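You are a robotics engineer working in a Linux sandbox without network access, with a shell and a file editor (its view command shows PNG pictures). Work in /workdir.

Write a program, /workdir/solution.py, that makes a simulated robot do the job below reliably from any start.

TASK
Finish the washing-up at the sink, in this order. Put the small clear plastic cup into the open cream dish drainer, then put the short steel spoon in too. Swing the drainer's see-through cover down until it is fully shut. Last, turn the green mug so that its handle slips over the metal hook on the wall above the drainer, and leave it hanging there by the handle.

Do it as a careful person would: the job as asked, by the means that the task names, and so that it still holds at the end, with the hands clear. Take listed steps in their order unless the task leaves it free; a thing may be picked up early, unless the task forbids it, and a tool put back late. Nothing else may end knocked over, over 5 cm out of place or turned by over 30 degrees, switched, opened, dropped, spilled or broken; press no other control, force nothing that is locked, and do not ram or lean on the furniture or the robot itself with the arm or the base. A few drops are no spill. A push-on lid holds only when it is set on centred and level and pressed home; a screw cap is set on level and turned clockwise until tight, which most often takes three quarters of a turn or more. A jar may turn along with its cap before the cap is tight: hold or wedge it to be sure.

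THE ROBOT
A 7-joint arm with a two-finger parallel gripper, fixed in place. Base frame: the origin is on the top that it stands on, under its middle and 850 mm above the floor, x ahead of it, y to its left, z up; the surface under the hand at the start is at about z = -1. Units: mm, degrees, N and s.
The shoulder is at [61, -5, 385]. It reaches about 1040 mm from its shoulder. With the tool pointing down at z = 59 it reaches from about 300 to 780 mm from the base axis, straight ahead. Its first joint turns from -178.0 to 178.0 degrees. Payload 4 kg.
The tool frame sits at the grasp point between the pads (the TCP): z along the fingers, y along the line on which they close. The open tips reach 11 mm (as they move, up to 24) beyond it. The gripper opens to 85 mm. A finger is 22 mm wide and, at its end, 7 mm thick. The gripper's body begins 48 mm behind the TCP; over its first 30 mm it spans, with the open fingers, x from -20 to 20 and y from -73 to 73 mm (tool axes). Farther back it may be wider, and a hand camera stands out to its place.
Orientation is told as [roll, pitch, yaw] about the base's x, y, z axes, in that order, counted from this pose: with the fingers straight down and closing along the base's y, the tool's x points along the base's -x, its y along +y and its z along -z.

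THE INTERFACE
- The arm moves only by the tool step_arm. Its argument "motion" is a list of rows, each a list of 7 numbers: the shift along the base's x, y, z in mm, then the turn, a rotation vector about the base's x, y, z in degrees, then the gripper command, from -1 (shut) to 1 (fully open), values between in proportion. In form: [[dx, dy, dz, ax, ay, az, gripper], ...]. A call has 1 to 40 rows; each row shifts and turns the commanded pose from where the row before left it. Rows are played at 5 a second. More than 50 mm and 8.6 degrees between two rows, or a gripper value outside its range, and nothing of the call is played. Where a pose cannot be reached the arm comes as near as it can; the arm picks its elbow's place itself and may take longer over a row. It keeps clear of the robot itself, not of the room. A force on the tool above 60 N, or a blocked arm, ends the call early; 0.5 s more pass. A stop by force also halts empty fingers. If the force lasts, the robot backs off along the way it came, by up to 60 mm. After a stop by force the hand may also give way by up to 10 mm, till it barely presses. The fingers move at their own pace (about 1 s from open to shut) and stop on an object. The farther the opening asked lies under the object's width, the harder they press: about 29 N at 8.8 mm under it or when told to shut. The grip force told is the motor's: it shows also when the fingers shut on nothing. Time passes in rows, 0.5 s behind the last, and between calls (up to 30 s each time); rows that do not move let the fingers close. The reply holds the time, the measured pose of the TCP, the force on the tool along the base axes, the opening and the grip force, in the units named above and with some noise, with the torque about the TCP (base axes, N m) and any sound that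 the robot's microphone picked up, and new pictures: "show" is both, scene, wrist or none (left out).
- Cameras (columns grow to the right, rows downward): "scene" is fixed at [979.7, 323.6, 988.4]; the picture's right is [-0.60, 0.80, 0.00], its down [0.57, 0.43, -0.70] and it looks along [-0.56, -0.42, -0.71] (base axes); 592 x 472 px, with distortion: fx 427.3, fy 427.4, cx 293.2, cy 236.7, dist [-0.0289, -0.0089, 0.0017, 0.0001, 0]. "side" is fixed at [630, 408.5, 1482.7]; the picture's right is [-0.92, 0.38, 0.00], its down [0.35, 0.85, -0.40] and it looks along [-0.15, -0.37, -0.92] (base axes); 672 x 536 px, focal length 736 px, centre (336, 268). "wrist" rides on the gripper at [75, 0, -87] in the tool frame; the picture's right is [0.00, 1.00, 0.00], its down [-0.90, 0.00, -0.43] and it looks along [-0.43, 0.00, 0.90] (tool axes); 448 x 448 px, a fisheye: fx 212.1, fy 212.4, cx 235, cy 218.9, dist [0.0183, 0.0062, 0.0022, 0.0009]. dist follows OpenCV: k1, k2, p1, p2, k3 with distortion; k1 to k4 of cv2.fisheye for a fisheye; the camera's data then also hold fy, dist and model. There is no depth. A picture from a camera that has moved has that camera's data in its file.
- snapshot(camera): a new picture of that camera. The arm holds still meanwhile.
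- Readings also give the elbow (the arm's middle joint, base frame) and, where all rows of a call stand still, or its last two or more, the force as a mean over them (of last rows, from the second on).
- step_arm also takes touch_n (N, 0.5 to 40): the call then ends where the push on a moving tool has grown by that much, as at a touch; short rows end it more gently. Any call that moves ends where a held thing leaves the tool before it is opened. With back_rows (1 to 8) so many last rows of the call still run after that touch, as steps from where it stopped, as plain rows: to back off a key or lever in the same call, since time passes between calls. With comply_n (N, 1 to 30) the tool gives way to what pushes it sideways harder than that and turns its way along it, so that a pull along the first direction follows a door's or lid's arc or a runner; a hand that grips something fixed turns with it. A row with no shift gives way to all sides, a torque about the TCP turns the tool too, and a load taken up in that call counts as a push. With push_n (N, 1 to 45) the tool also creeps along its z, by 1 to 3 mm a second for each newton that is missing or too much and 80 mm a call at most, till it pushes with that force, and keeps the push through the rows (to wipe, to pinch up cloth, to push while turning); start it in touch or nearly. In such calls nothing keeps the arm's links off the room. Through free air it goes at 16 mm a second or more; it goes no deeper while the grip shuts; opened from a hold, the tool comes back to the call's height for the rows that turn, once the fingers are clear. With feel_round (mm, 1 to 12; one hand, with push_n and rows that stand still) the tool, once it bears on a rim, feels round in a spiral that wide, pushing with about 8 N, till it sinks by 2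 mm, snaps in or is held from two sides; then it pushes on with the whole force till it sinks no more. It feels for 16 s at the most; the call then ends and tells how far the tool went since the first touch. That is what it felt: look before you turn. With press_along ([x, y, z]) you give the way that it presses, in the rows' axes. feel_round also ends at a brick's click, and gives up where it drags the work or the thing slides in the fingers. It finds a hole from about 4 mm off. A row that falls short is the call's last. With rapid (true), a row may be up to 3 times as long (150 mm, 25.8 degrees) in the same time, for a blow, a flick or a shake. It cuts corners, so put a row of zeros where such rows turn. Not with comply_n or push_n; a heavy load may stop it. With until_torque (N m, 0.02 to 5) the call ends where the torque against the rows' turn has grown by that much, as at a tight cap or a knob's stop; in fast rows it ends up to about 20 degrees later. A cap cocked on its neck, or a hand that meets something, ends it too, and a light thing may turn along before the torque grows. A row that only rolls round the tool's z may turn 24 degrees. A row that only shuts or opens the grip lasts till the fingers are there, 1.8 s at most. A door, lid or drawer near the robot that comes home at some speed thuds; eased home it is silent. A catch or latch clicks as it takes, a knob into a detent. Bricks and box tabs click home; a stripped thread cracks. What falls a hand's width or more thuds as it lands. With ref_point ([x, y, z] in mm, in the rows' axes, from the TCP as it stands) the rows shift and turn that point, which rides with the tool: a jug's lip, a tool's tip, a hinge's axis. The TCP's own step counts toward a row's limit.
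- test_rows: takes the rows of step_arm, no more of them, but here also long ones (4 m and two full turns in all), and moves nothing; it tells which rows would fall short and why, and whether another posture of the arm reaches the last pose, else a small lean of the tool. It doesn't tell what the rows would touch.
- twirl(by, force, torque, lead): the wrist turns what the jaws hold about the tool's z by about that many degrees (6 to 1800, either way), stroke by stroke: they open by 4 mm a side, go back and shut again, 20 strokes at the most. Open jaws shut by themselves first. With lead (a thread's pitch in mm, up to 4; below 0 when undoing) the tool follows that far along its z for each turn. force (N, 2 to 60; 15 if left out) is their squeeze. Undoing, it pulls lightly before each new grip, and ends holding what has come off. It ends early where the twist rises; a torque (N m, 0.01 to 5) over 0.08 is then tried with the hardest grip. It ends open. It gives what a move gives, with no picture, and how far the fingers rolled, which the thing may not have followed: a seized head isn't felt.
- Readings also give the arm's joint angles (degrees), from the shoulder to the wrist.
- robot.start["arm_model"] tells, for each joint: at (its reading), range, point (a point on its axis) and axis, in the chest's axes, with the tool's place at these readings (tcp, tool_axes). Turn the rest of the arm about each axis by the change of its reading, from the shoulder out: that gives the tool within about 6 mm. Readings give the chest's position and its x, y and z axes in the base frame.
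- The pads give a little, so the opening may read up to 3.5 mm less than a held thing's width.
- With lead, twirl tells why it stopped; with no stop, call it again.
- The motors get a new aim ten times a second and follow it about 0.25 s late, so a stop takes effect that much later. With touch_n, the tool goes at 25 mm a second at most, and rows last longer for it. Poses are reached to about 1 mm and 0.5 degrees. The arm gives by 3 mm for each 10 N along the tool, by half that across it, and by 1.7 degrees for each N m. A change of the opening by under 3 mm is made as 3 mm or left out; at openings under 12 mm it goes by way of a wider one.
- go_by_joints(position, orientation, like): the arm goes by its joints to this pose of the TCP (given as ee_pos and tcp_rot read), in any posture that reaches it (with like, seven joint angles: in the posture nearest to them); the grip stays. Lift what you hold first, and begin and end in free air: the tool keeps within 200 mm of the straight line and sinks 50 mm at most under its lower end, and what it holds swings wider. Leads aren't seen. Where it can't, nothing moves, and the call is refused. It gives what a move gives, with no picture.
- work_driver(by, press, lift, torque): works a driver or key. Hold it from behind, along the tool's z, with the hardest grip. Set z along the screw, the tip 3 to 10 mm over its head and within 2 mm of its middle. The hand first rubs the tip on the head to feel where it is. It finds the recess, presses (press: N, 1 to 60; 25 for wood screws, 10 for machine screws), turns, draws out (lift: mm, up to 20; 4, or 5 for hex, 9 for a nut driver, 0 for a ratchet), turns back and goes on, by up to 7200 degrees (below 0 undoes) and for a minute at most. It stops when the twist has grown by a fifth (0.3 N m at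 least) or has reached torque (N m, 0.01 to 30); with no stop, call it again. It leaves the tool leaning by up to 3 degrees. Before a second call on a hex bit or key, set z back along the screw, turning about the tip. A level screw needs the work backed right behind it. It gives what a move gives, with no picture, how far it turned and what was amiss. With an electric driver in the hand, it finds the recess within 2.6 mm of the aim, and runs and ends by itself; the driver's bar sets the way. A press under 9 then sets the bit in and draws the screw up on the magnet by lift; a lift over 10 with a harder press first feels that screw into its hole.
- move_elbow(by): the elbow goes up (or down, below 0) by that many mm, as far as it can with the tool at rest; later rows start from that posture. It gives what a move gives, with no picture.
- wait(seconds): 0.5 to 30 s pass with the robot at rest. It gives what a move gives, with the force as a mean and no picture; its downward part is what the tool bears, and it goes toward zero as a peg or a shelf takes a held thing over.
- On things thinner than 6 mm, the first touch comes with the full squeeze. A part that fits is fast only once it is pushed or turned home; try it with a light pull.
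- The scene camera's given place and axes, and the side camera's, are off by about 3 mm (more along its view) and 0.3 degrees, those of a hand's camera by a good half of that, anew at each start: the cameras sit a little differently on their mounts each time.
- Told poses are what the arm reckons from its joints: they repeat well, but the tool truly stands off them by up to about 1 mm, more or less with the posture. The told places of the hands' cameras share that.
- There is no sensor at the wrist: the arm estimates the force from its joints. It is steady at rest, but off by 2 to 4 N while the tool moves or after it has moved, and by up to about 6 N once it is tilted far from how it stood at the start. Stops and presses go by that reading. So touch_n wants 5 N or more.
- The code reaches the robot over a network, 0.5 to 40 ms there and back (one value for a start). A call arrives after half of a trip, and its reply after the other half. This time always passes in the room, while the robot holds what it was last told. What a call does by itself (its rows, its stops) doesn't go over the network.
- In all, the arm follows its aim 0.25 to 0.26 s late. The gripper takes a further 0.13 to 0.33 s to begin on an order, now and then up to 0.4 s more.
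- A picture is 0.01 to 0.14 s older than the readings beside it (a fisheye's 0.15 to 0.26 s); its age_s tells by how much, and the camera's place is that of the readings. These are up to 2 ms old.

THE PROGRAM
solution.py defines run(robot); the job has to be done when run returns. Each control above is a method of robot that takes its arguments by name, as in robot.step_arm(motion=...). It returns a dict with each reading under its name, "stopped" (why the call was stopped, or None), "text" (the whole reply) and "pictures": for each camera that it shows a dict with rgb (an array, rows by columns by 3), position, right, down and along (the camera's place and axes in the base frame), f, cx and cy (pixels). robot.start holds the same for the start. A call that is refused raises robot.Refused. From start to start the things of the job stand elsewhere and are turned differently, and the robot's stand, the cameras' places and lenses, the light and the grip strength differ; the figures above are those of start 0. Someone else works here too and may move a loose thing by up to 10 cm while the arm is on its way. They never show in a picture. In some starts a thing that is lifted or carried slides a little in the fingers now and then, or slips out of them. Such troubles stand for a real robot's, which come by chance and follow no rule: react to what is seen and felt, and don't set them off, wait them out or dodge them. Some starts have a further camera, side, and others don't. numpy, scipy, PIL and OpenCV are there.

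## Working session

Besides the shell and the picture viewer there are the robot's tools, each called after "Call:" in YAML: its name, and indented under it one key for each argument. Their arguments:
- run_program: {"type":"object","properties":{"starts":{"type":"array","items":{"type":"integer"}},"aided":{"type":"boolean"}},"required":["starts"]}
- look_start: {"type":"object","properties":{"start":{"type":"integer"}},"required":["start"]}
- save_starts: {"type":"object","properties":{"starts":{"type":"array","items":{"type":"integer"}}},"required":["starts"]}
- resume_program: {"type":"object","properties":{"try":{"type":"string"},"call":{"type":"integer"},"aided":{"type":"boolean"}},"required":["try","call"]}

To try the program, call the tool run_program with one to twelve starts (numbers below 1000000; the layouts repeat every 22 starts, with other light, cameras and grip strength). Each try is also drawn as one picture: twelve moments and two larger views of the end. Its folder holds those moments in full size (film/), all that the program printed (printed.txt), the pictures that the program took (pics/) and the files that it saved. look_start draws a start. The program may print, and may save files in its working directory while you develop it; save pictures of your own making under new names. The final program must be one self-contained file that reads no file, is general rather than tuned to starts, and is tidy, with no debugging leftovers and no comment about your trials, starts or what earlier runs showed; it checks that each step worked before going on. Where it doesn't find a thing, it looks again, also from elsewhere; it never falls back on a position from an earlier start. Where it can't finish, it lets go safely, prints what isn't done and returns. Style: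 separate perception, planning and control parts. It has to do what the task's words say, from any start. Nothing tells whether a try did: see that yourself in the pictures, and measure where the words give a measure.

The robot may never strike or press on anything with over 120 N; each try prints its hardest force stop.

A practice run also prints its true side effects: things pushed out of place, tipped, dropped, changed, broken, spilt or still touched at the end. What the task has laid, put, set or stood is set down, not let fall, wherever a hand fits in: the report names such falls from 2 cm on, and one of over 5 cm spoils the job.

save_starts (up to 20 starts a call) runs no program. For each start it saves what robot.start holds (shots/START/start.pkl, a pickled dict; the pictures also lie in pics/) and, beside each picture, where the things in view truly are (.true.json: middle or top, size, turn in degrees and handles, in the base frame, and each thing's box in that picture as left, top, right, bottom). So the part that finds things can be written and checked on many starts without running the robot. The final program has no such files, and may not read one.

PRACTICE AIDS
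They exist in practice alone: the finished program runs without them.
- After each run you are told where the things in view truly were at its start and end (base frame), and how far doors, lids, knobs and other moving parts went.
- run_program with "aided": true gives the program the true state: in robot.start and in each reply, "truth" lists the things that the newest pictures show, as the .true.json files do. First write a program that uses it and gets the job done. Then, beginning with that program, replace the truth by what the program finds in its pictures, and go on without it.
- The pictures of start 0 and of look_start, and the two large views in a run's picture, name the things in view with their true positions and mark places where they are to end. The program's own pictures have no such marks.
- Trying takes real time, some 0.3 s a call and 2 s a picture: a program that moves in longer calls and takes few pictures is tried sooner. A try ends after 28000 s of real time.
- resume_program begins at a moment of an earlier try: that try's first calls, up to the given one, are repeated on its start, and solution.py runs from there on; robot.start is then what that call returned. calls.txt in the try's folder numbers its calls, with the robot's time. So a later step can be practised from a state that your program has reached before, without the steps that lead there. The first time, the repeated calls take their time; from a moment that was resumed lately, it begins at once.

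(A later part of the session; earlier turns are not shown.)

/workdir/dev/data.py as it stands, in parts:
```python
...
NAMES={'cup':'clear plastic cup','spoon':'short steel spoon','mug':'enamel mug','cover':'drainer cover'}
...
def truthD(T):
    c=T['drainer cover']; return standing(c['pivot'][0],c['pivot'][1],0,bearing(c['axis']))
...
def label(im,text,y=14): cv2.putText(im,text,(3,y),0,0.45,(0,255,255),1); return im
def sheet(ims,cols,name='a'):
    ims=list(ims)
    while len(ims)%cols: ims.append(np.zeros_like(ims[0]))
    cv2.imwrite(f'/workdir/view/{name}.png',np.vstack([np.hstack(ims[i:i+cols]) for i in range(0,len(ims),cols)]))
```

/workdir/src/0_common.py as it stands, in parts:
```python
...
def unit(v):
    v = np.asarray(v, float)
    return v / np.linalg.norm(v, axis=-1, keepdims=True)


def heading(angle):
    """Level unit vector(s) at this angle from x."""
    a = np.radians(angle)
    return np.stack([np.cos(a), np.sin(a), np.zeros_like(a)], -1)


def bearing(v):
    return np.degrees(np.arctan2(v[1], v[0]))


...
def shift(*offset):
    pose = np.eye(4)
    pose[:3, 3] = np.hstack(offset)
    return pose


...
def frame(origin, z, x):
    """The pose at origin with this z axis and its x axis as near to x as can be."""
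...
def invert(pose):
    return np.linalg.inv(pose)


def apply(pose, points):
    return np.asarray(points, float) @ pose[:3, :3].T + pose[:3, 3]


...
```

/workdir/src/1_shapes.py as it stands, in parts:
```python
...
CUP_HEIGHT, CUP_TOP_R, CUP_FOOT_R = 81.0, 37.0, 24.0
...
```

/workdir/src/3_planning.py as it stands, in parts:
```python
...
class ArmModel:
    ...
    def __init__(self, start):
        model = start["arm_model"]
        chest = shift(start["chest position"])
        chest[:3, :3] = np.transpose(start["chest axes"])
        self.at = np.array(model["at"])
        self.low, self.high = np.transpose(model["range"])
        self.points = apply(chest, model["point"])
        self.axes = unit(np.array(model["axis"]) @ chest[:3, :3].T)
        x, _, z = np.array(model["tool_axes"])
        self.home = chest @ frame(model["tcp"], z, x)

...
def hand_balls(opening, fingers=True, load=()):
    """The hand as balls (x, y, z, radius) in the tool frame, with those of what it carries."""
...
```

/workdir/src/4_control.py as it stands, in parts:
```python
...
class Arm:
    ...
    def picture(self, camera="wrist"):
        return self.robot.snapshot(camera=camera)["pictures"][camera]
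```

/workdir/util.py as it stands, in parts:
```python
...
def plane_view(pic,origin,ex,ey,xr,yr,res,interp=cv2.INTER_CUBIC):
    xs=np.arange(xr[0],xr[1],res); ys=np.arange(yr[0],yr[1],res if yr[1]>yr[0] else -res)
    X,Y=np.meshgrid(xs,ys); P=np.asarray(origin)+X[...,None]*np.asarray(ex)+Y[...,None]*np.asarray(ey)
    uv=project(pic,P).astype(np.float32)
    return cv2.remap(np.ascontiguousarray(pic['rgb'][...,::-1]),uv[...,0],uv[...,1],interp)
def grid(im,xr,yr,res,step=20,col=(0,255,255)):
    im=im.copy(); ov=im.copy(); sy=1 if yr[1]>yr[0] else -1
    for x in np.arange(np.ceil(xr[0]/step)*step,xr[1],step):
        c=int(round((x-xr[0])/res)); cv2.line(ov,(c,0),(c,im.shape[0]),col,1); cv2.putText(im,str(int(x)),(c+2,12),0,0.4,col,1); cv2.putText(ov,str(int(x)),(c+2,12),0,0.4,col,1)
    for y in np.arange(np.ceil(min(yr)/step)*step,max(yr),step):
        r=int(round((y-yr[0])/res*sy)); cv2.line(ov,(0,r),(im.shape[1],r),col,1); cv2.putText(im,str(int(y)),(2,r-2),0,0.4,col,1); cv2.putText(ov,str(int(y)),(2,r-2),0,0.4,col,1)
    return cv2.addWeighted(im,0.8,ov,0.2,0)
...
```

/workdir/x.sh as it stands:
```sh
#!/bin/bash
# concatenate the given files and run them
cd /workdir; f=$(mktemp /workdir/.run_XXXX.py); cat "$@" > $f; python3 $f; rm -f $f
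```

View /workdir/view/a.png

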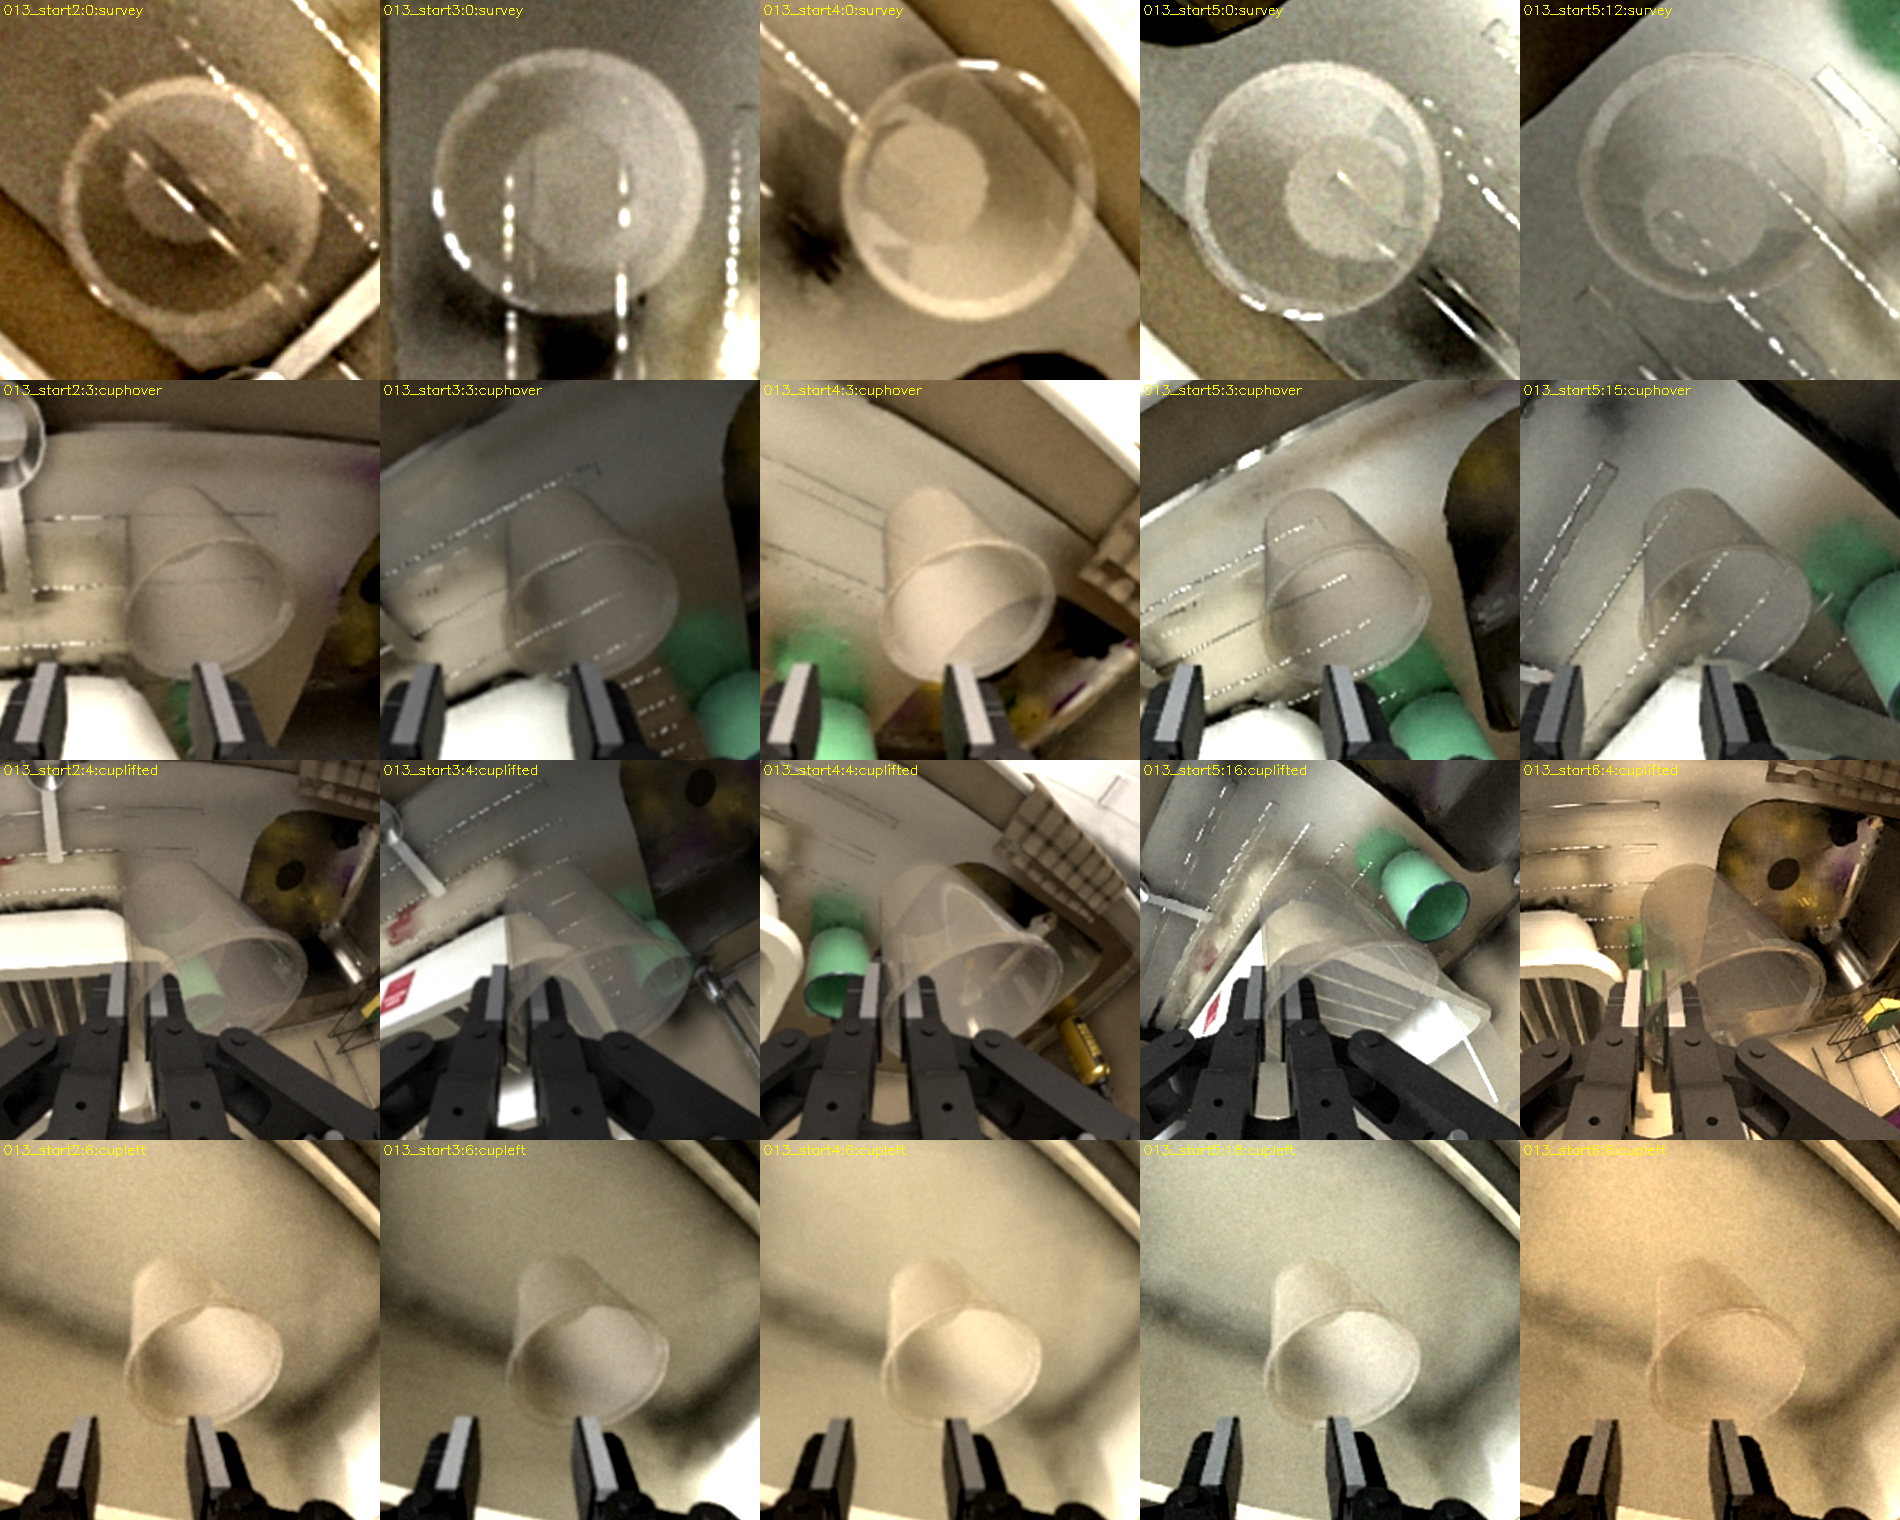

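```bash
cd /workdir; cat > src/2_perception.py <<'EOF'
# ======================================================================================
# Perception
# ======================================================================================

class View:
    """A picture with its camera, and the fields of edges and colours that things are told by."""

    def __init__(self, picture, balls=()):
        self.eye = np.array(picture["position"], float)
        self.axes = np.array([picture[name] for name in ("right", "down", "along")], float)
        self.focal = np.float32([picture["f"], picture.get("fy", picture["f"])])
        self.middle = np.float32([picture["cx"], picture["cy"]])
        self.dist = np.float32(picture["dist"] if picture.get("dist") is not None else np.zeros(5))
        self.fisheye = picture.get("model") == "fisheye"
        rgb = picture["rgb"].astype(np.float32)
        self.clear = self.clear_pixels(rgb.shape[:2], balls)
        self.colour = cv2.GaussianBlur(rgb, (0, 0), 0.8)
        self.light = np.log(self.colour.mean(2) + 8)
        self.green = self.greenness()
        sharp = self.edge_field()
        self.edges = [cv2.GaussianBlur(np.dstack([sharp, self.clear]), (0, 0), blur) for blur in (0.8, 2.2)]

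    def clear_pixels(self, size, balls):
        """1 where the picture shows the room, 0 on the robot and outside the lens's circle."""
        clear = np.ones(size, np.float32)
        if self.fisheye:
            rows, columns = np.indices(size)
            clear *= np.hypot(columns - self.middle[0], rows - self.middle[1]) < 0.515 * size[0]
        for *centre, radius in balls:
            ray = centre - self.eye
            length = np.linalg.norm(ray)
            if length > 1.2 * radius and ray @ self.axes[2] > 0.2 * length:
                circle = heading(np.arange(0, 360, 22.5)) * radius / np.sqrt(1 - (radius / length) ** 2)
                corners = self.pixels(apply(frame(centre, ray, self.axes[0]), circle))
                cv2.fillConvexPoly(clear, np.round(corners).astype(np.int32), 0)
        return clear

    def greenness(self):
        """Near 1 on the mug's colour, whatever the camera's colour cast."""
        logs = np.log(self.colour + 8)
        logs -= np.median(logs[::4, ::4][self.clear[::4, ::4] > 0], axis=0)
        excess = logs[..., 1] - 0.75 * logs[..., 0] - 0.25 * logs[..., 2]
        return np.clip((excess - 0.14) / 0.12, 0, 1) * self.clear

    def edge_field(self):
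        """Direction of the edge at each pixel as a doubled angle; near unit length where it stands out of the grain."""
        root = np.sqrt(self.colour + 4)
        red, green, blue = cv2.split(root)
        channels = cv2.merge([(red + green + blue) / 3, 0.5 * (red - green), 0.35 * (green - blue)])
        dx, dy = cv2.Scharr(channels, -1, 1, 0), cv2.Scharr(channels, -1, 0, 1)
        xx, yy, xy = (cv2.GaussianBlur((a * b).sum(2), (0, 0), 0.8) for a, b in ((dx, dx), (dy, dy), (dx, dy)))
        grain = np.percentile((xx + yy)[::3, ::3][self.clear[::3, ::3] > 0], 25)
        return np.dstack([yy - xx, -2 * xy]) * (self.clear / (xx + yy + 2 * grain))[..., None]

    def pixels(self, points):
        """Column and row of each point."""
        return np.stack(self.lens(*np.moveaxis((points - self.eye) @ self.axes.T, -1, 0)), -1)

    def lens(self, x, y, z):
        """Column and row of points given in the camera's own axes."""
        k = self.dist
        if self.fisheye:
            spread = np.sqrt(x * x + y * y + 1e-9)
            angle = np.arctan2(spread, z)
            square = angle * angle
            scale = angle * (1 + square * (k[0] + square * (k[1] + square * (k[2] + square * k[3])))) / spread
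            a, b = x * scale, y * scale
        else:
            depth = np.maximum(z, 1)
            a, b = np.clip(x / depth, -1.2, 1.2), np.clip(y / depth, -1.2, 1.2)
            square = a * a + b * b
            scale = 1 + square * (k[0] + square * (k[1] + square * k[4])) + 2 * (k[2] * b + k[3] * a)
            a, b = a * scale + k[3] * square, b * scale + k[2] * square
        return self.focal[0] * a + self.middle[0], self.focal[1] * b + self.middle[1]

    def relative(self, poses):
        """Turns and shifts from the poses' frames into the camera's, and the camera's place in those frames."""
        offsets = poses[:, :3, 3] - self.eye
        eyes = -np.einsum("mij,mi->mj", poses[:, :3, :3], offsets)
        return np.float32(self.axes @ poses[:, :3, :3]), np.float32(offsets @ self.axes.T)[..., None], np.float32(eyes)

    def read(self, field, points):
        """The field's values where these points (n, k, 3) appear; 0 outside the picture."""
        columns, rows = np.float32(np.moveaxis(self.pixels(points), -1, 0))
        return cv2.remap(field, columns, rows, cv2.INTER_LINEAR)

    def support(self, poses, outline, blurred=False):
        """How well the picture's edges run along an outline at each of the poses, from -1 to 1."""
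        turns, shifts, eyes = self.relative(poses)
        points, tangents, weights = outline(eyes)
        points = turns @ np.swapaxes(points, -1, -2) + shifts
        ahead = points + turns @ np.swapaxes(tangents, -1, -2)
        (column, row), (next_column, next_row) = (self.lens(*np.moveaxis(p, 1, 0)) for p in (points, ahead))
        dx, dy = next_column - column, next_row - row
        field = cv2.remap(self.edges[blurred], column, row, cv2.INTER_LINEAR)
        agreement = (field[..., 0] * (dx * dx - dy * dy) + field[..., 1] * 2 * dx * dy) / (dx * dx + dy * dy + 1e-6)
        visible = np.maximum((weights * field[..., 2]).sum(-1), 0.7 * weights.sum(-1))
        return (weights * agreement).sum(-1) / visible


# An outline is a function of the camera's places (m, 3) in the thing's frame that gives
# points (m, k, 3), their tangents (m, k, 3) and their weights (m, k); m may be left out.

def ring(radius, height, count, weight=1.0):
    angles = np.arange(count) * 360 / count
    return radius * heading(angles) + height * Z, heading(angles + 90), np.full(count, weight)


def stroke(corners, step, weight=1.0):
    """Evenly spread points along a line through these corners."""
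    corners = np.array(corners, float)
    run = np.r_[0, np.cumsum(np.linalg.norm(np.diff(corners, axis=0), axis=1))]
    marks = np.linspace(0, run[-1], max(1, round(run[-1] / step)) + 1)
    ends = np.stack([np.interp(marks, run, axis) for axis in corners.T], -1)
    return (ends[1:] + ends[:-1]) / 2, unit(np.diff(ends, axis=0)), np.full(len(ends) - 1, weight)


def flanks(eyes, foot, top, height, count, weight=1.0):
    """The two lines along which a cone is seen edge-on."""
    graze = (foot + (top - foot) * eyes[:, 2] / height) / (np.hypot(eyes[:, 0], eyes[:, 1]) + 1e-6)
    sides = heading(bearing(eyes.T)[:, None] + np.degrees(np.arccos(np.clip(graze, -1, 1)))[:, None] * np.float32([1, -1]))
    runs = np.repeat((top - foot) * sides + np.float32(height * Z), count, 1)
    parts = np.tile(np.linspace(0.2, 0.8, count, dtype=np.float32), 2)[:, None]
    slant = np.clip(1.5 * np.sin(np.radians(angle_to_axis(eyes - np.float32(height / 2 * Z)))), 0, 1)
    weights = np.repeat((weight * slant * (np.abs(graze) < 0.95))[:, None], 2 * count, 1)
    return np.repeat(foot * sides, count, 1) + parts * runs, runs / height, weights


def angle_to_axis(vectors):
    return np.degrees(np.arctan2(np.hypot(vectors[:, 0], vectors[:, 1]), vectors[:, 2]))


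def joined(eyes, *parts):
    count = len(eyes)
    points, tangents, weights = zip(*parts)
    return (np.concatenate([np.broadcast_to(np.float32(p), (count,) + p.shape[-2:]) for p in points], 1),
            np.concatenate([np.broadcast_to(np.float32(t), (count,) + t.shape[-2:]) for t in tangents], 1),
            np.concatenate([np.broadcast_to(np.float32(w), (count, w.shape[-1])) for w in weights], 1))


def nudges(steps):
    """Poses from rows of shifts and rotation vectors."""
    poses = np.tile(np.eye(4), (len(steps), 1, 1))
    poses[:, :3, 3] = steps[:, :3]
    poses[:, :3, :3] = Rotation.from_rotvec(steps[:, 3:], degrees=True).as_matrix()
    return poses


def climb(score, pose, spread, pivot=None, caution=0.0, rounds=9, count=90):
    """The best-scoring pose near this one, and its score.

    spread tells how far it may well be off along and about the pivot's axes; caution prices going that far.
    """
    random = np.random.default_rng(0)
    pivot = pose if pivot is None else pivot
    rest = invert(pivot) @ pose
    mean, scatter = np.zeros(6), np.eye(6)
    for _ in range(rounds):
        steps = mean + random.normal(size=(count, 6)) @ np.linalg.cholesky(scatter).T
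        steps *= np.greater(spread, 0)
        worth = score(pivot @ nudges(steps * spread) @ rest) - caution * (steps ** 2).sum(1)
        best = steps[np.argsort(-worth)[:count // 7]]
        mean, scatter = best.mean(0), 0.75 * np.cov(best.T) + 0.2 * scatter + 1e-6 * np.eye(6)
    found = pivot @ nudges(mean[None] * spread) @ rest
    return found[0], float(score(found)[0])
EOF
cat > dev/p2.py <<'EOF'
def mkview(e):
    hb=hand_balls(e['w']); hb[:,:3]=apply(e['tool'],hb[:,:3]); return View(e['pic'],hb)
ims=[]
for tag in ('survey','cuphover','cuplifted','cupleft'):
  for e in list(logs('013_start[35]','wrist',[tag]))[:2]:
    t0=time.time(); v=mkview(e); print(time.time()-t0)
    f=v.edges[0]; mag=np.hypot(f[...,0],f[...,1]); hue=(np.degrees(np.arctan2(f[...,1],f[...,0]))%360)/2
    im=cv2.cvtColor(np.dstack([hue,np.full_like(mag,255),np.clip(mag*255,0,255)]).astype(np.uint8),cv2.COLOR_HSV2BGR)
    o=e['pic']['rgb'][...,::-1].copy(); o[v.clear==0]=o[v.clear==0]*0.7+np.array([70,0,0]); o[...,2]=np.maximum(o[...,2],v.green*255)
    ims+=[label(o,e['id']),im]
sheet(ims,4)
EOF
cat > P.sh <<'EOF'
#!/bin/bash
cd /workdir; ./x.sh src/0_common.py src/1_shapes.py src/2*.py src/3_planning.py src/3b_plans.py dev/data.py "$@"
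EOF
chmod +x P.sh; ./P.sh dev/p2.py
```

```text
0.04207038879394531
0.03350090980529785
0.026273727416992188
0.026018142700195312
0.027462005615234375
0.028137922286987305
0.029042959213256836
0.027410268783569336
```

View /workdir/view/a.png

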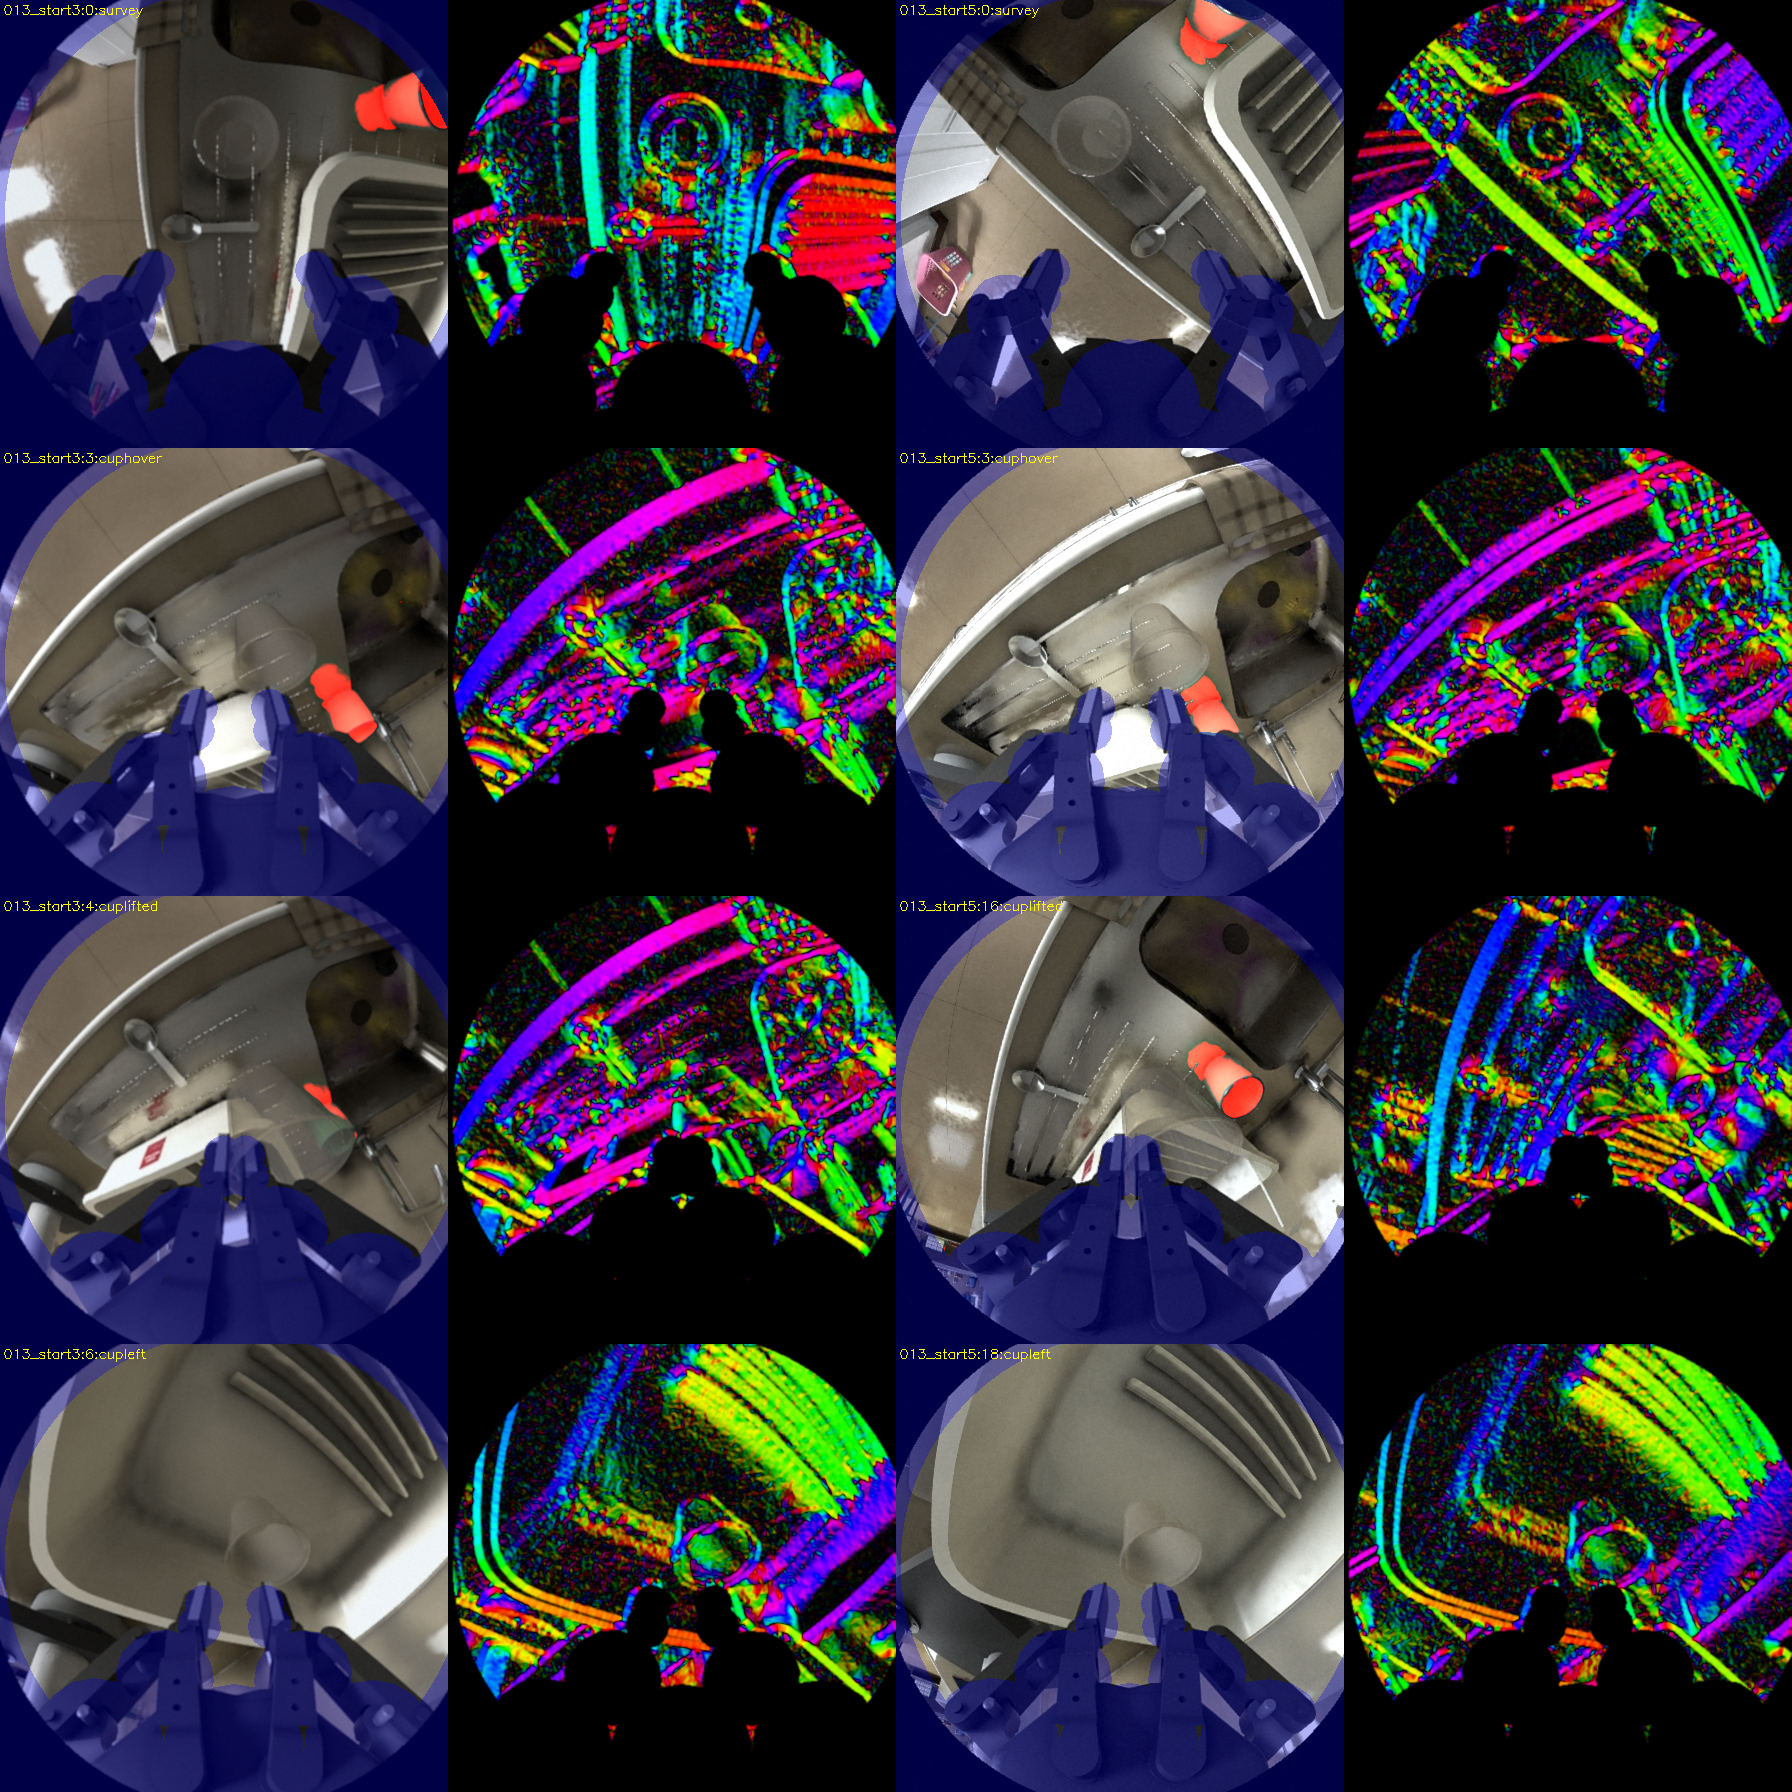

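```bash
cd /workdir; python3 - <<'EOF'
s=open('src/2_perception.py').read()
s=s.replace("clear *= np.hypot(columns - self.middle[0], rows - self.middle[1]) < 0.515 * size[0]","clear *= np.hypot(columns - size[1] / 2, rows - size[0] / 2) < 0.52 * size[0]")
s=s.replace("""        grain = np.percentile((xx + yy)[::3, ::3][self.clear[::3, ::3] > 0], 25)
        return np.dstack([yy - xx, -2 * xy]) * (self.clear / (xx + yy + 2 * grain))[..., None]""",
"""        grain = np.percentile((xx + yy)[::3, ::3][self.clear[::3, ::3] > 0], 25)
        shading = sum((cv2.GaussianBlur(slope, (0, 0), PS['s']) ** 2).sum(2) for slope in (dx, dy))
        return np.dstack([yy - xx, -2 * xy]) * (self.clear / (xx + yy + PS['c'] * shading + PS['g'] * grain))[..., None]""")
s=s.replace("class View:","PS=dict(s=3.5,c=2.0,g=1.5,r=36.5,f=24,wf=0.6,wk=1.0,rk=35)\nclass View:")
s+='''

def cup_outline(eyes):
    return joined(eyes, ring(PS['r'], CUP_HEIGHT - 1, 36), ring(PS['f'], 1, 20, PS['wf']),
                  flanks(eyes, PS['f'], PS['rk'], CUP_HEIGHT, 6, PS['wk']))


def places(xs, ys, z, yaws=(0,)):
    x, y, yaw = (a.ravel() for a in np.meshgrid(xs, ys, yaws))
    return nudges(np.column_stack([x, y, np.full(len(x), z), 0 * x, 0 * x, yaw]))


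def peaks(poses, scores, count, apart):
    """Indices of the best poses that lie apart from one another."""
    scores, found = scores.copy(), []
    for _ in range(count):
        found.append(scores.argmax())
        near = np.linalg.norm(poses[:, :3, 3] - poses[found[-1], :3, 3], axis=1) < apart
        scores[near & (poses[:, :3, 0] @ poses[found[-1], :3, 0] > 0.7)] = -np.inf
    return found
'''
open('src/2_perception.py','w').write(s)
EOF
cat >> dev/data.py <<'EOF'
def mkview(e):
    hb=hand_balls(e['w']); hb[:,:3]=apply(e['tool'],hb[:,:3]); return View(e['pic'],hb)
EOF
cat > dev/p3.py <<'EOF'
E=[]
for e in logs('01[23]_start*','wrist'):
    t=e['T'].get(NAMES['cup'])
    if t and NAMES['cup'] in e['live'] and t['tilt']<3 and e['tag'] in('survey','cuphover','cupleft','spoonleft','spoonover','drainer','trouble'): E.append(e)
for e in E:
    v=mkview(e); D=truthD(e['T']); t=e['T'][NAMES['cup']]; c=np.array(t['centre']); c[2]=t['foot_top_z'][0]; cd=apply(invert(D),c)
    t0=time.time()
    G=D@places(np.arange(-200,340,4.),np.arange(-100,400,4.),c[2])
    s=v.support(G,cup_outline,True); res=[]
    for i in peaks(G,s,6,20):
        p,sc=climb(lambda P:v.support(P,cup_outline),G[i],[3,3,0,0,0,0],rounds=5,count=42); res.append((sc,np.linalg.norm(p[:2,3]-c[:2]),s[i],p))
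    good=[r for r in res if r[1]<12]; bad=[r for r in res if r[1]>=12]
    g=max(good,key=lambda r:r[0]) if good else None; b=max(bad,key=lambda r:r[0])
    print(f"{e['id']:32s} dist {np.linalg.norm(v.eye-c):4.0f} true {g[0] if g else 0:.2f} ({g[2] if g else 0:.2f}) err {(invert(e['tool'])[:3,:3]@(g[3][:3,3]-c)) if g else ''} false {b[0]:.2f} ({b[2]:.2f}) at {apply(invert(D),b[3][:3,3])[:2]} t {time.time()-t0:.2f}")
EOF
./P.sh dev/p3.py
```

```text
012_start0:0:survey              dist  282 true 0.47 (0.38) err [ 1.5 -3.3  0.1] false 0.31 (0.26) at [261.2  54.4] t 0.13
012_start0:3:cuphover            dist  249 true 0.47 (0.38) err [ 1.1 -0.3 -0.3] false 0.34 (0.25) at [267.3  57.9] t 0.09
012_start1:0:survey              dist  299 true 0.49 (0.34) err [ 3.  -0.2  0.3] false 0.25 (0.20) at [160.3 295.3] t 0.08
012_start1:3:cuphover            dist  229 true 0.36 (0.29) err [ 2.3  0.6 -0.5] false 0.44 (0.39) at [254.8  80.1] t 0.08
012_start1:4:cuphover            dist  248 true 0.51 (0.38) err [ 2.7 -2.3 -1.1] false 0.48 (0.38) at [254.9  84.2] t 0.08
012_start1:7:cupleft             dist  249 true 0.46 (0.32) err [ 1.7 -1.6 -0.7] false 0.19 (0.14) at [-185.    1.] t 0.08
012_start1:12:spoonover          dist  193 true 0.00 (0.00) err  false 0.21 (0.18) at [-47.2 138.4] t 0.09
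012_start1:13:spoonleft          dist  305 true 0.32 (0.22) err [ 3.8 -1.9  0. ] false 0.24 (0.21) at [-56.5  94.7] t 0.08
012_start1:16:drainer            dist  470 true 0.48 (0.33) err [ 2.5 -0.4 -0.4] false 0.37 (0.32) at [-32.8 142.9] t 0.08
013_start0:0:survey              dist  282 true 0.47 (0.39) err [ 1.6 -3.2  0.2] false 0.31 (0.26) at [261.6  54.1] t 0.08
013_start0:3:cuphover            dist  248 true 0.48 (0.39) err [ 1.2 -0.1 -0.3] false 0.36 (0.27) at [266.4  58.1] t 0.08
013_start0:5:trouble             dist  297 true 0.47 (0.37) err [ 0.  -1.6 -0.2] false 0.22 (0.17) at [ 83.1 -27. ] t 0.08
013_start0:11:survey             dist  474 true 0.00 (0.00) err  false 0.28 (0.21) at [104.9 329. ] t 0.10
013_start0:14:cuphover           dist  250 true 0.49 (0.38) err [-0.6 -1.3 -0. ] false 0.23 (0.16) at [-190.   199.9] t 0.10
013_start0:17:cupleft            dist  251 true 0.54 (0.41) err [ 0.  -0.2 -0. ] false 0.21 (0.15) at [-191.4   -3.7] t 0.09
013_start0:21:trouble            dist  454 true 0.00 (0.00) err  false 0.27 (0.22) at [ 49.  302.8] t 0.10
013_start0:28:trouble            dist  457 true 0.00 (0.00) err  false 0.27 (0.21) at [304.1 380.5] t 0.09
013_start0:34:drainer            dist  472 true 0.53 (0.38) err [ 0.4 -0.6 -0.6] false 0.38 (0.27) at [255.6  56.6] t 0.09
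013_start0:57:trouble            dist  531 true 0.00 (0.00) err  false 0.31 (0.25) at [ 91.3 -81.4] t 0.09
013_start2:0:survey              dist  272 true 0.46 (0.37) err [-1.2 -1.2 -0.1] false 0.31 (0.26) at [236.5 122.6] t 0.10
013_start2:3:cuphover            dist  249 true 0.50 (0.35) err [ 1.8 -0.1 -0.5] false 0.24 (0.18) at [291.2 385.4] t 0.09
013_start2:6:cupleft             dist  251 true 0.48 (0.33) err [ 0.9 -1.6 -0.5] false 0.19 (0.16) at [-52.1  -0.4] t 0.10
013_start2:11:spoonover          dist  194 true 0.00 (0.00) err  false 0.23 (0.19) at [-45.1 139.5] t 0.10
013_start2:12:spoonleft          dist  285 true 0.37 (0.26) err [ 1.2 -0.4 -0. ] false 0.24 (0.20) at [-59.8  90.3] t 0.09
013_start2:15:drainer            dist  471 true 0.48 (0.35) err [ 1.6  0.2 -0.2] false 0.40 (0.34) at [-48.1 142.7] t 0.09
013_start3:0:survey              dist  271 true 0.46 (0.38) err [2.6 1.  0.3] false 0.24 (0.22) at [264.5  96.7] t 0.10
013_start3:3:cuphover            dist  248 true 0.49 (0.39) err [ 2.6  0.6 -0.6] false 0.32 (0.24) at [282.9  45.6] t 0.09
013_start3:6:cupleft             dist  249 true 0.46 (0.34) err [ 1.9  1.9 -0.2] false 0.20 (0.16) at [-52.5  -6.7] t 0.10
013_start3:11:spoonover          dist  192 true 0.00 (0.00) err  false 0.23 (0.18) at [-48.1 131.3] t 0.10
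013_start3:12:spoonleft          dist  285 true 0.41 (0.30) err [ 2.2  2.4 -0. ] false 0.21 (0.18) at [-57.7  91.4] t 0.10
013_start3:15:drainer            dist  470 true 0.47 (0.33) err [1.5 1.4 0.1] false 0.39 (0.33) at [-44.5 144.6] t 0.14
013_start4:0:survey              dist  275 true 0.58 (0.47) err [ 1.  -1.   0.1] false 0.40 (0.37) at [262.9 131. ] t 0.09
013_start4:3:cuphover            dist  250 true 0.55 (0.41) err [ 0.2 -1.  -0.2] false 0.31 (0.24) at [ 61.7 329.7] t 0.09
013_start4:6:cupleft             dist  249 true 0.49 (0.38) err [ 0.1 -2.1 -0.3] false 0.19 (0.16) at [-52.7   1.6] t 0.10
013_start4:11:spoonover          dist  157 true 0.51 (0.37) err [-0.3  0.6 -0.1] false 0.22 (0.19) at [51.2 34.9] t 0.10
013_start4:12:spoonleft          dist  278 true 0.46 (0.34) err [-0.3 -0.6 -0.1] false 0.25 (0.22) at [-103.2  149.1] t 0.09
013_start4:15:drainer            dist  473 true 0.42 (0.30) err [ 0.6 -0.8  1.2] false 0.44 (0.35) at [-34.2 148.2] t 0.08
013_start5:0:survey              dist  273 true 0.58 (0.43) err [-1.1  0.3 -0.1] false 0.32 (0.28) at [235.  123.4] t 0.08
013_start5:3:cuphover            dist  248 true 0.51 (0.37) err [ 0.4 -2.  -0.4] false 0.28 (0.23) at [324.4 169.4] t 0.09
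013_start5:6:trouble             dist  217 true 0.28 (0.21) err [ 2.1 -3.5 -1.1] false 0.30 (0.21) at [321.9 181. ] t 0.08
013_start5:12:survey             dist  274 true 0.46 (0.34) err [-1.4 -0.  -0.1] false 0.30 (0.27) at [235.8 121.4] t 0.09
013_start5:15:cuphover           dist  248 true 0.48 (0.33) err [ 0.5 -2.2 -0.4] false 0.51 (0.40) at [252.9  80.8] t 0.09
013_start5:18:cupleft            dist  249 true 0.50 (0.36) err [-0.8 -1.5  0. ] false 0.20 (0.14) at [-187.5    1. ] t 0.09
013_start5:23:spoonover          dist  158 true 0.40 (0.33) err [-1.3  1.  -0.5] false 0.24 (0.20) at [47.4 34.3] t 0.09
013_start5:24:spoonleft          dist  278 true 0.46 (0.31) err [-0.5 -0.1 -0.2] false 0.27 (0.22) at [-52.1  83.7] t 0.09
013_start5:27:drainer            dist  472 true 0.29 (0.21) err [0.7 1.  2.3] false 0.34 (0.29) at [-41.1 136.2] t 0.08
013_start6:0:survey              dist  274 true 0.43 (0.37) err [-0.2  0.5 -0. ] false 0.38 (0.31) at [248.2  68.8] t 0.12
013_start6:3:cuphover            dist  249 true 0.47 (0.37) err [ 1.4 -1.  -0.5] false 0.40 (0.30) at [245.9  72. ] t 0.08
013_start6:6:cupleft             dist  251 true 0.37 (0.29) err [-2.1 -0.7  0.5] false 0.18 (0.15) at [ 28.1 116. ] t 0.09
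013_start6:10:trouble            dist  408 true 0.00 (0.00) err  false 0.23 (0.19) at [240.6  88.4] t 0.09
013_start6:18:spoonover          dist  157 true 0.33 (0.29) err [0.5 0.2 0.2] false 0.22 (0.18) at [54.6 41.3] t 0.09
013_start6:19:spoonleft          dist  278 true 0.42 (0.33) err [ 1.8 -1.6  0.7] false 0.26 (0.22) at [-56.5  78.5] t 0.09
013_start6:22:drainer            dist  474 true 0.00 (0.00) err  false 0.40 (0.33) at [-37.3 144.1] t 0.09
```

```bash
cd /workdir; cat > dev/p4.py <<'EOF'
E=[]
for e in logs('01[23]_start*','wrist'):
    t=e['T'].get(NAMES['cup'])
    if t and NAMES['cup'] in e['live'] and t['tilt']<3 and e['tag'] in('survey','cuphover','cupleft','spoonleft') and e['id'] not in('013_start0:11:survey',) and not e['id'].startswith('012_start0'): E.append(e)
def ev():
    T=[];F=[]
    for e in E:
        v=mkview(e); D=truthD(e['T']); t=e['T'][NAMES['cup']]; c=np.array(t['centre']); c[2]=t['foot_top_z'][0]
        G=D@places(np.arange(-200,340,5.),np.arange(-100,400,5.),c[2]); m=np.array(e['T'][NAMES['mug']]['centre'])
        G=G[(np.linalg.norm(G[:,:2,3]-m[:2],axis=1)>70)&(np.linalg.norm(G[:,:2,3]-c[:2],axis=1)>20)]
        s=v.support(G,cup_outline,True)
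        F.append(max(climb(lambda P:v.support(P,cup_outline),G[i],[3,3,0,0,0,0],rounds=4,count=42)[1] for i in peaks(G,s,3,20)))
        T.append(climb(lambda P:v.support(P,cup_outline),shift(c),[3,3,0,0,0,0],rounds=4,count=42)[1])
    T=np.array(T);F=np.array(F)
    return f'true {T.mean():.3f} min {np.sort(T)[:3].round(2).tolist()} false {F.mean():.3f} max {np.sort(F)[-3:].round(2).tolist()} ratio {T.mean()/F.mean():.3f} d {(T.mean()-F.mean())/np.hypot(T.std(),F.std()):.2f}'
print(len(E),ev())
for k,vals in dict(s=(2.5,5),c=(1,4),g=(0.7,3),r=(35.5,37.5),f=(23,25,26),wf=(0.3,1),wk=(0.5,1.5),rk=(34,36)).items():
    old=PS[k]
    for x in vals: PS[k]=x; print(k,x,ev())
    PS[k]=old
EOF
./P.sh dev/p4.py
```

```text
31 true 0.470 min [0.32, 0.36, 0.38] false 0.240 max [0.31, 0.31, 0.32] ratio 1.956 d 3.25
s 2.5 true 0.419 min [0.29, 0.33, 0.34] false 0.213 max [0.28, 0.28, 0.29] ratio 1.962 d 3.26
s 5 true 0.514 min [0.35, 0.4, 0.41] false 0.271 max [0.34, 0.35, 0.36] ratio 1.896 d 3.10
c 1 true 0.529 min [0.37, 0.4, 0.42] false 0.280 max [0.35, 0.36, 0.37] ratio 1.886 d 3.15
c 4 true 0.393 min [0.26, 0.3, 0.31] false 0.201 max [0.26, 0.26, 0.26] ratio 1.956 d 3.17
g 0.7 true 0.490 min [0.34, 0.39, 0.4] false 0.246 max [0.31, 0.32, 0.33] ratio 1.991 d 3.51
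g 3 true 0.441 min [0.3, 0.32, 0.35] false 0.231 max [0.3, 0.3, 0.31] ratio 1.907 d 2.87
r 35.5 true 0.447 min [0.31, 0.34, 0.37] false 0.244 max [0.31, 0.31, 0.32] ratio 1.835 d 3.00
r 37.5 true 0.466 min [0.3, 0.33, 0.38] false 0.241 max [0.3, 0.3, 0.33] ratio 1.936 d 2.93
f 23 true 0.462 min [0.32, 0.36, 0.37] false 0.240 max [0.3, 0.31, 0.33] ratio 1.924 d 3.14
f 25 true 0.469 min [0.31, 0.36, 0.38] false 0.242 max [0.31, 0.31, 0.31] ratio 1.939 d 3.26
f 26 true 0.458 min [0.29, 0.36, 0.36] false 0.242 max [0.31, 0.31, 0.31] ratio 1.892 d 3.09
wf 0.3 true 0.485 min [0.31, 0.37, 0.39] false 0.257 max [0.33, 0.33, 0.34] ratio 1.886 d 2.95
wf 1 true 0.456 min [0.33, 0.33, 0.35] false 0.235 max [0.29, 0.29, 0.3] ratio 1.946 d 3.36
wk 0.5 true 0.468 min [0.34, 0.36, 0.38] false 0.251 max [0.31, 0.32, 0.33] ratio 1.868 d 3.20
wk 1.5 true 0.473 min [0.31, 0.37, 0.37] false 0.244 max [0.3, 0.32, 0.33] ratio 1.940 d 3.20
rk 34 true 0.467 min [0.33, 0.36, 0.38] false 0.241 max [0.31, 0.32, 0.32] ratio 1.935 d 3.21
rk 36 true 0.473 min [0.32, 0.36, 0.38] false 0.242 max [0.31, 0.31, 0.32] ratio 1.957 d 3.22
```

```bash
cd /workdir; cat > dev/p5.py <<'EOF'
ims=[]
for e in list(logs('013_start[24]','wrist',['drainer','survey']))+list(logs('013_start[2]','side',['drainer']))+list(logs('013_start[4]','wrist',['spoonleft'])):
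    D=truthD(e['T']); xr=(-230,230); yr=(250,-200); res=0.72
    im=util.plane_view(e['pic'],apply(D,(0,0,127)),D[:3,0],D[:3,1],xr,yr,res); ims.append(label(util.grid(im,xr,yr,res,50),e['id'],30))
sheet(ims,3)
EOF
./P.sh dev/p5.py
```

```text
(no output)
```

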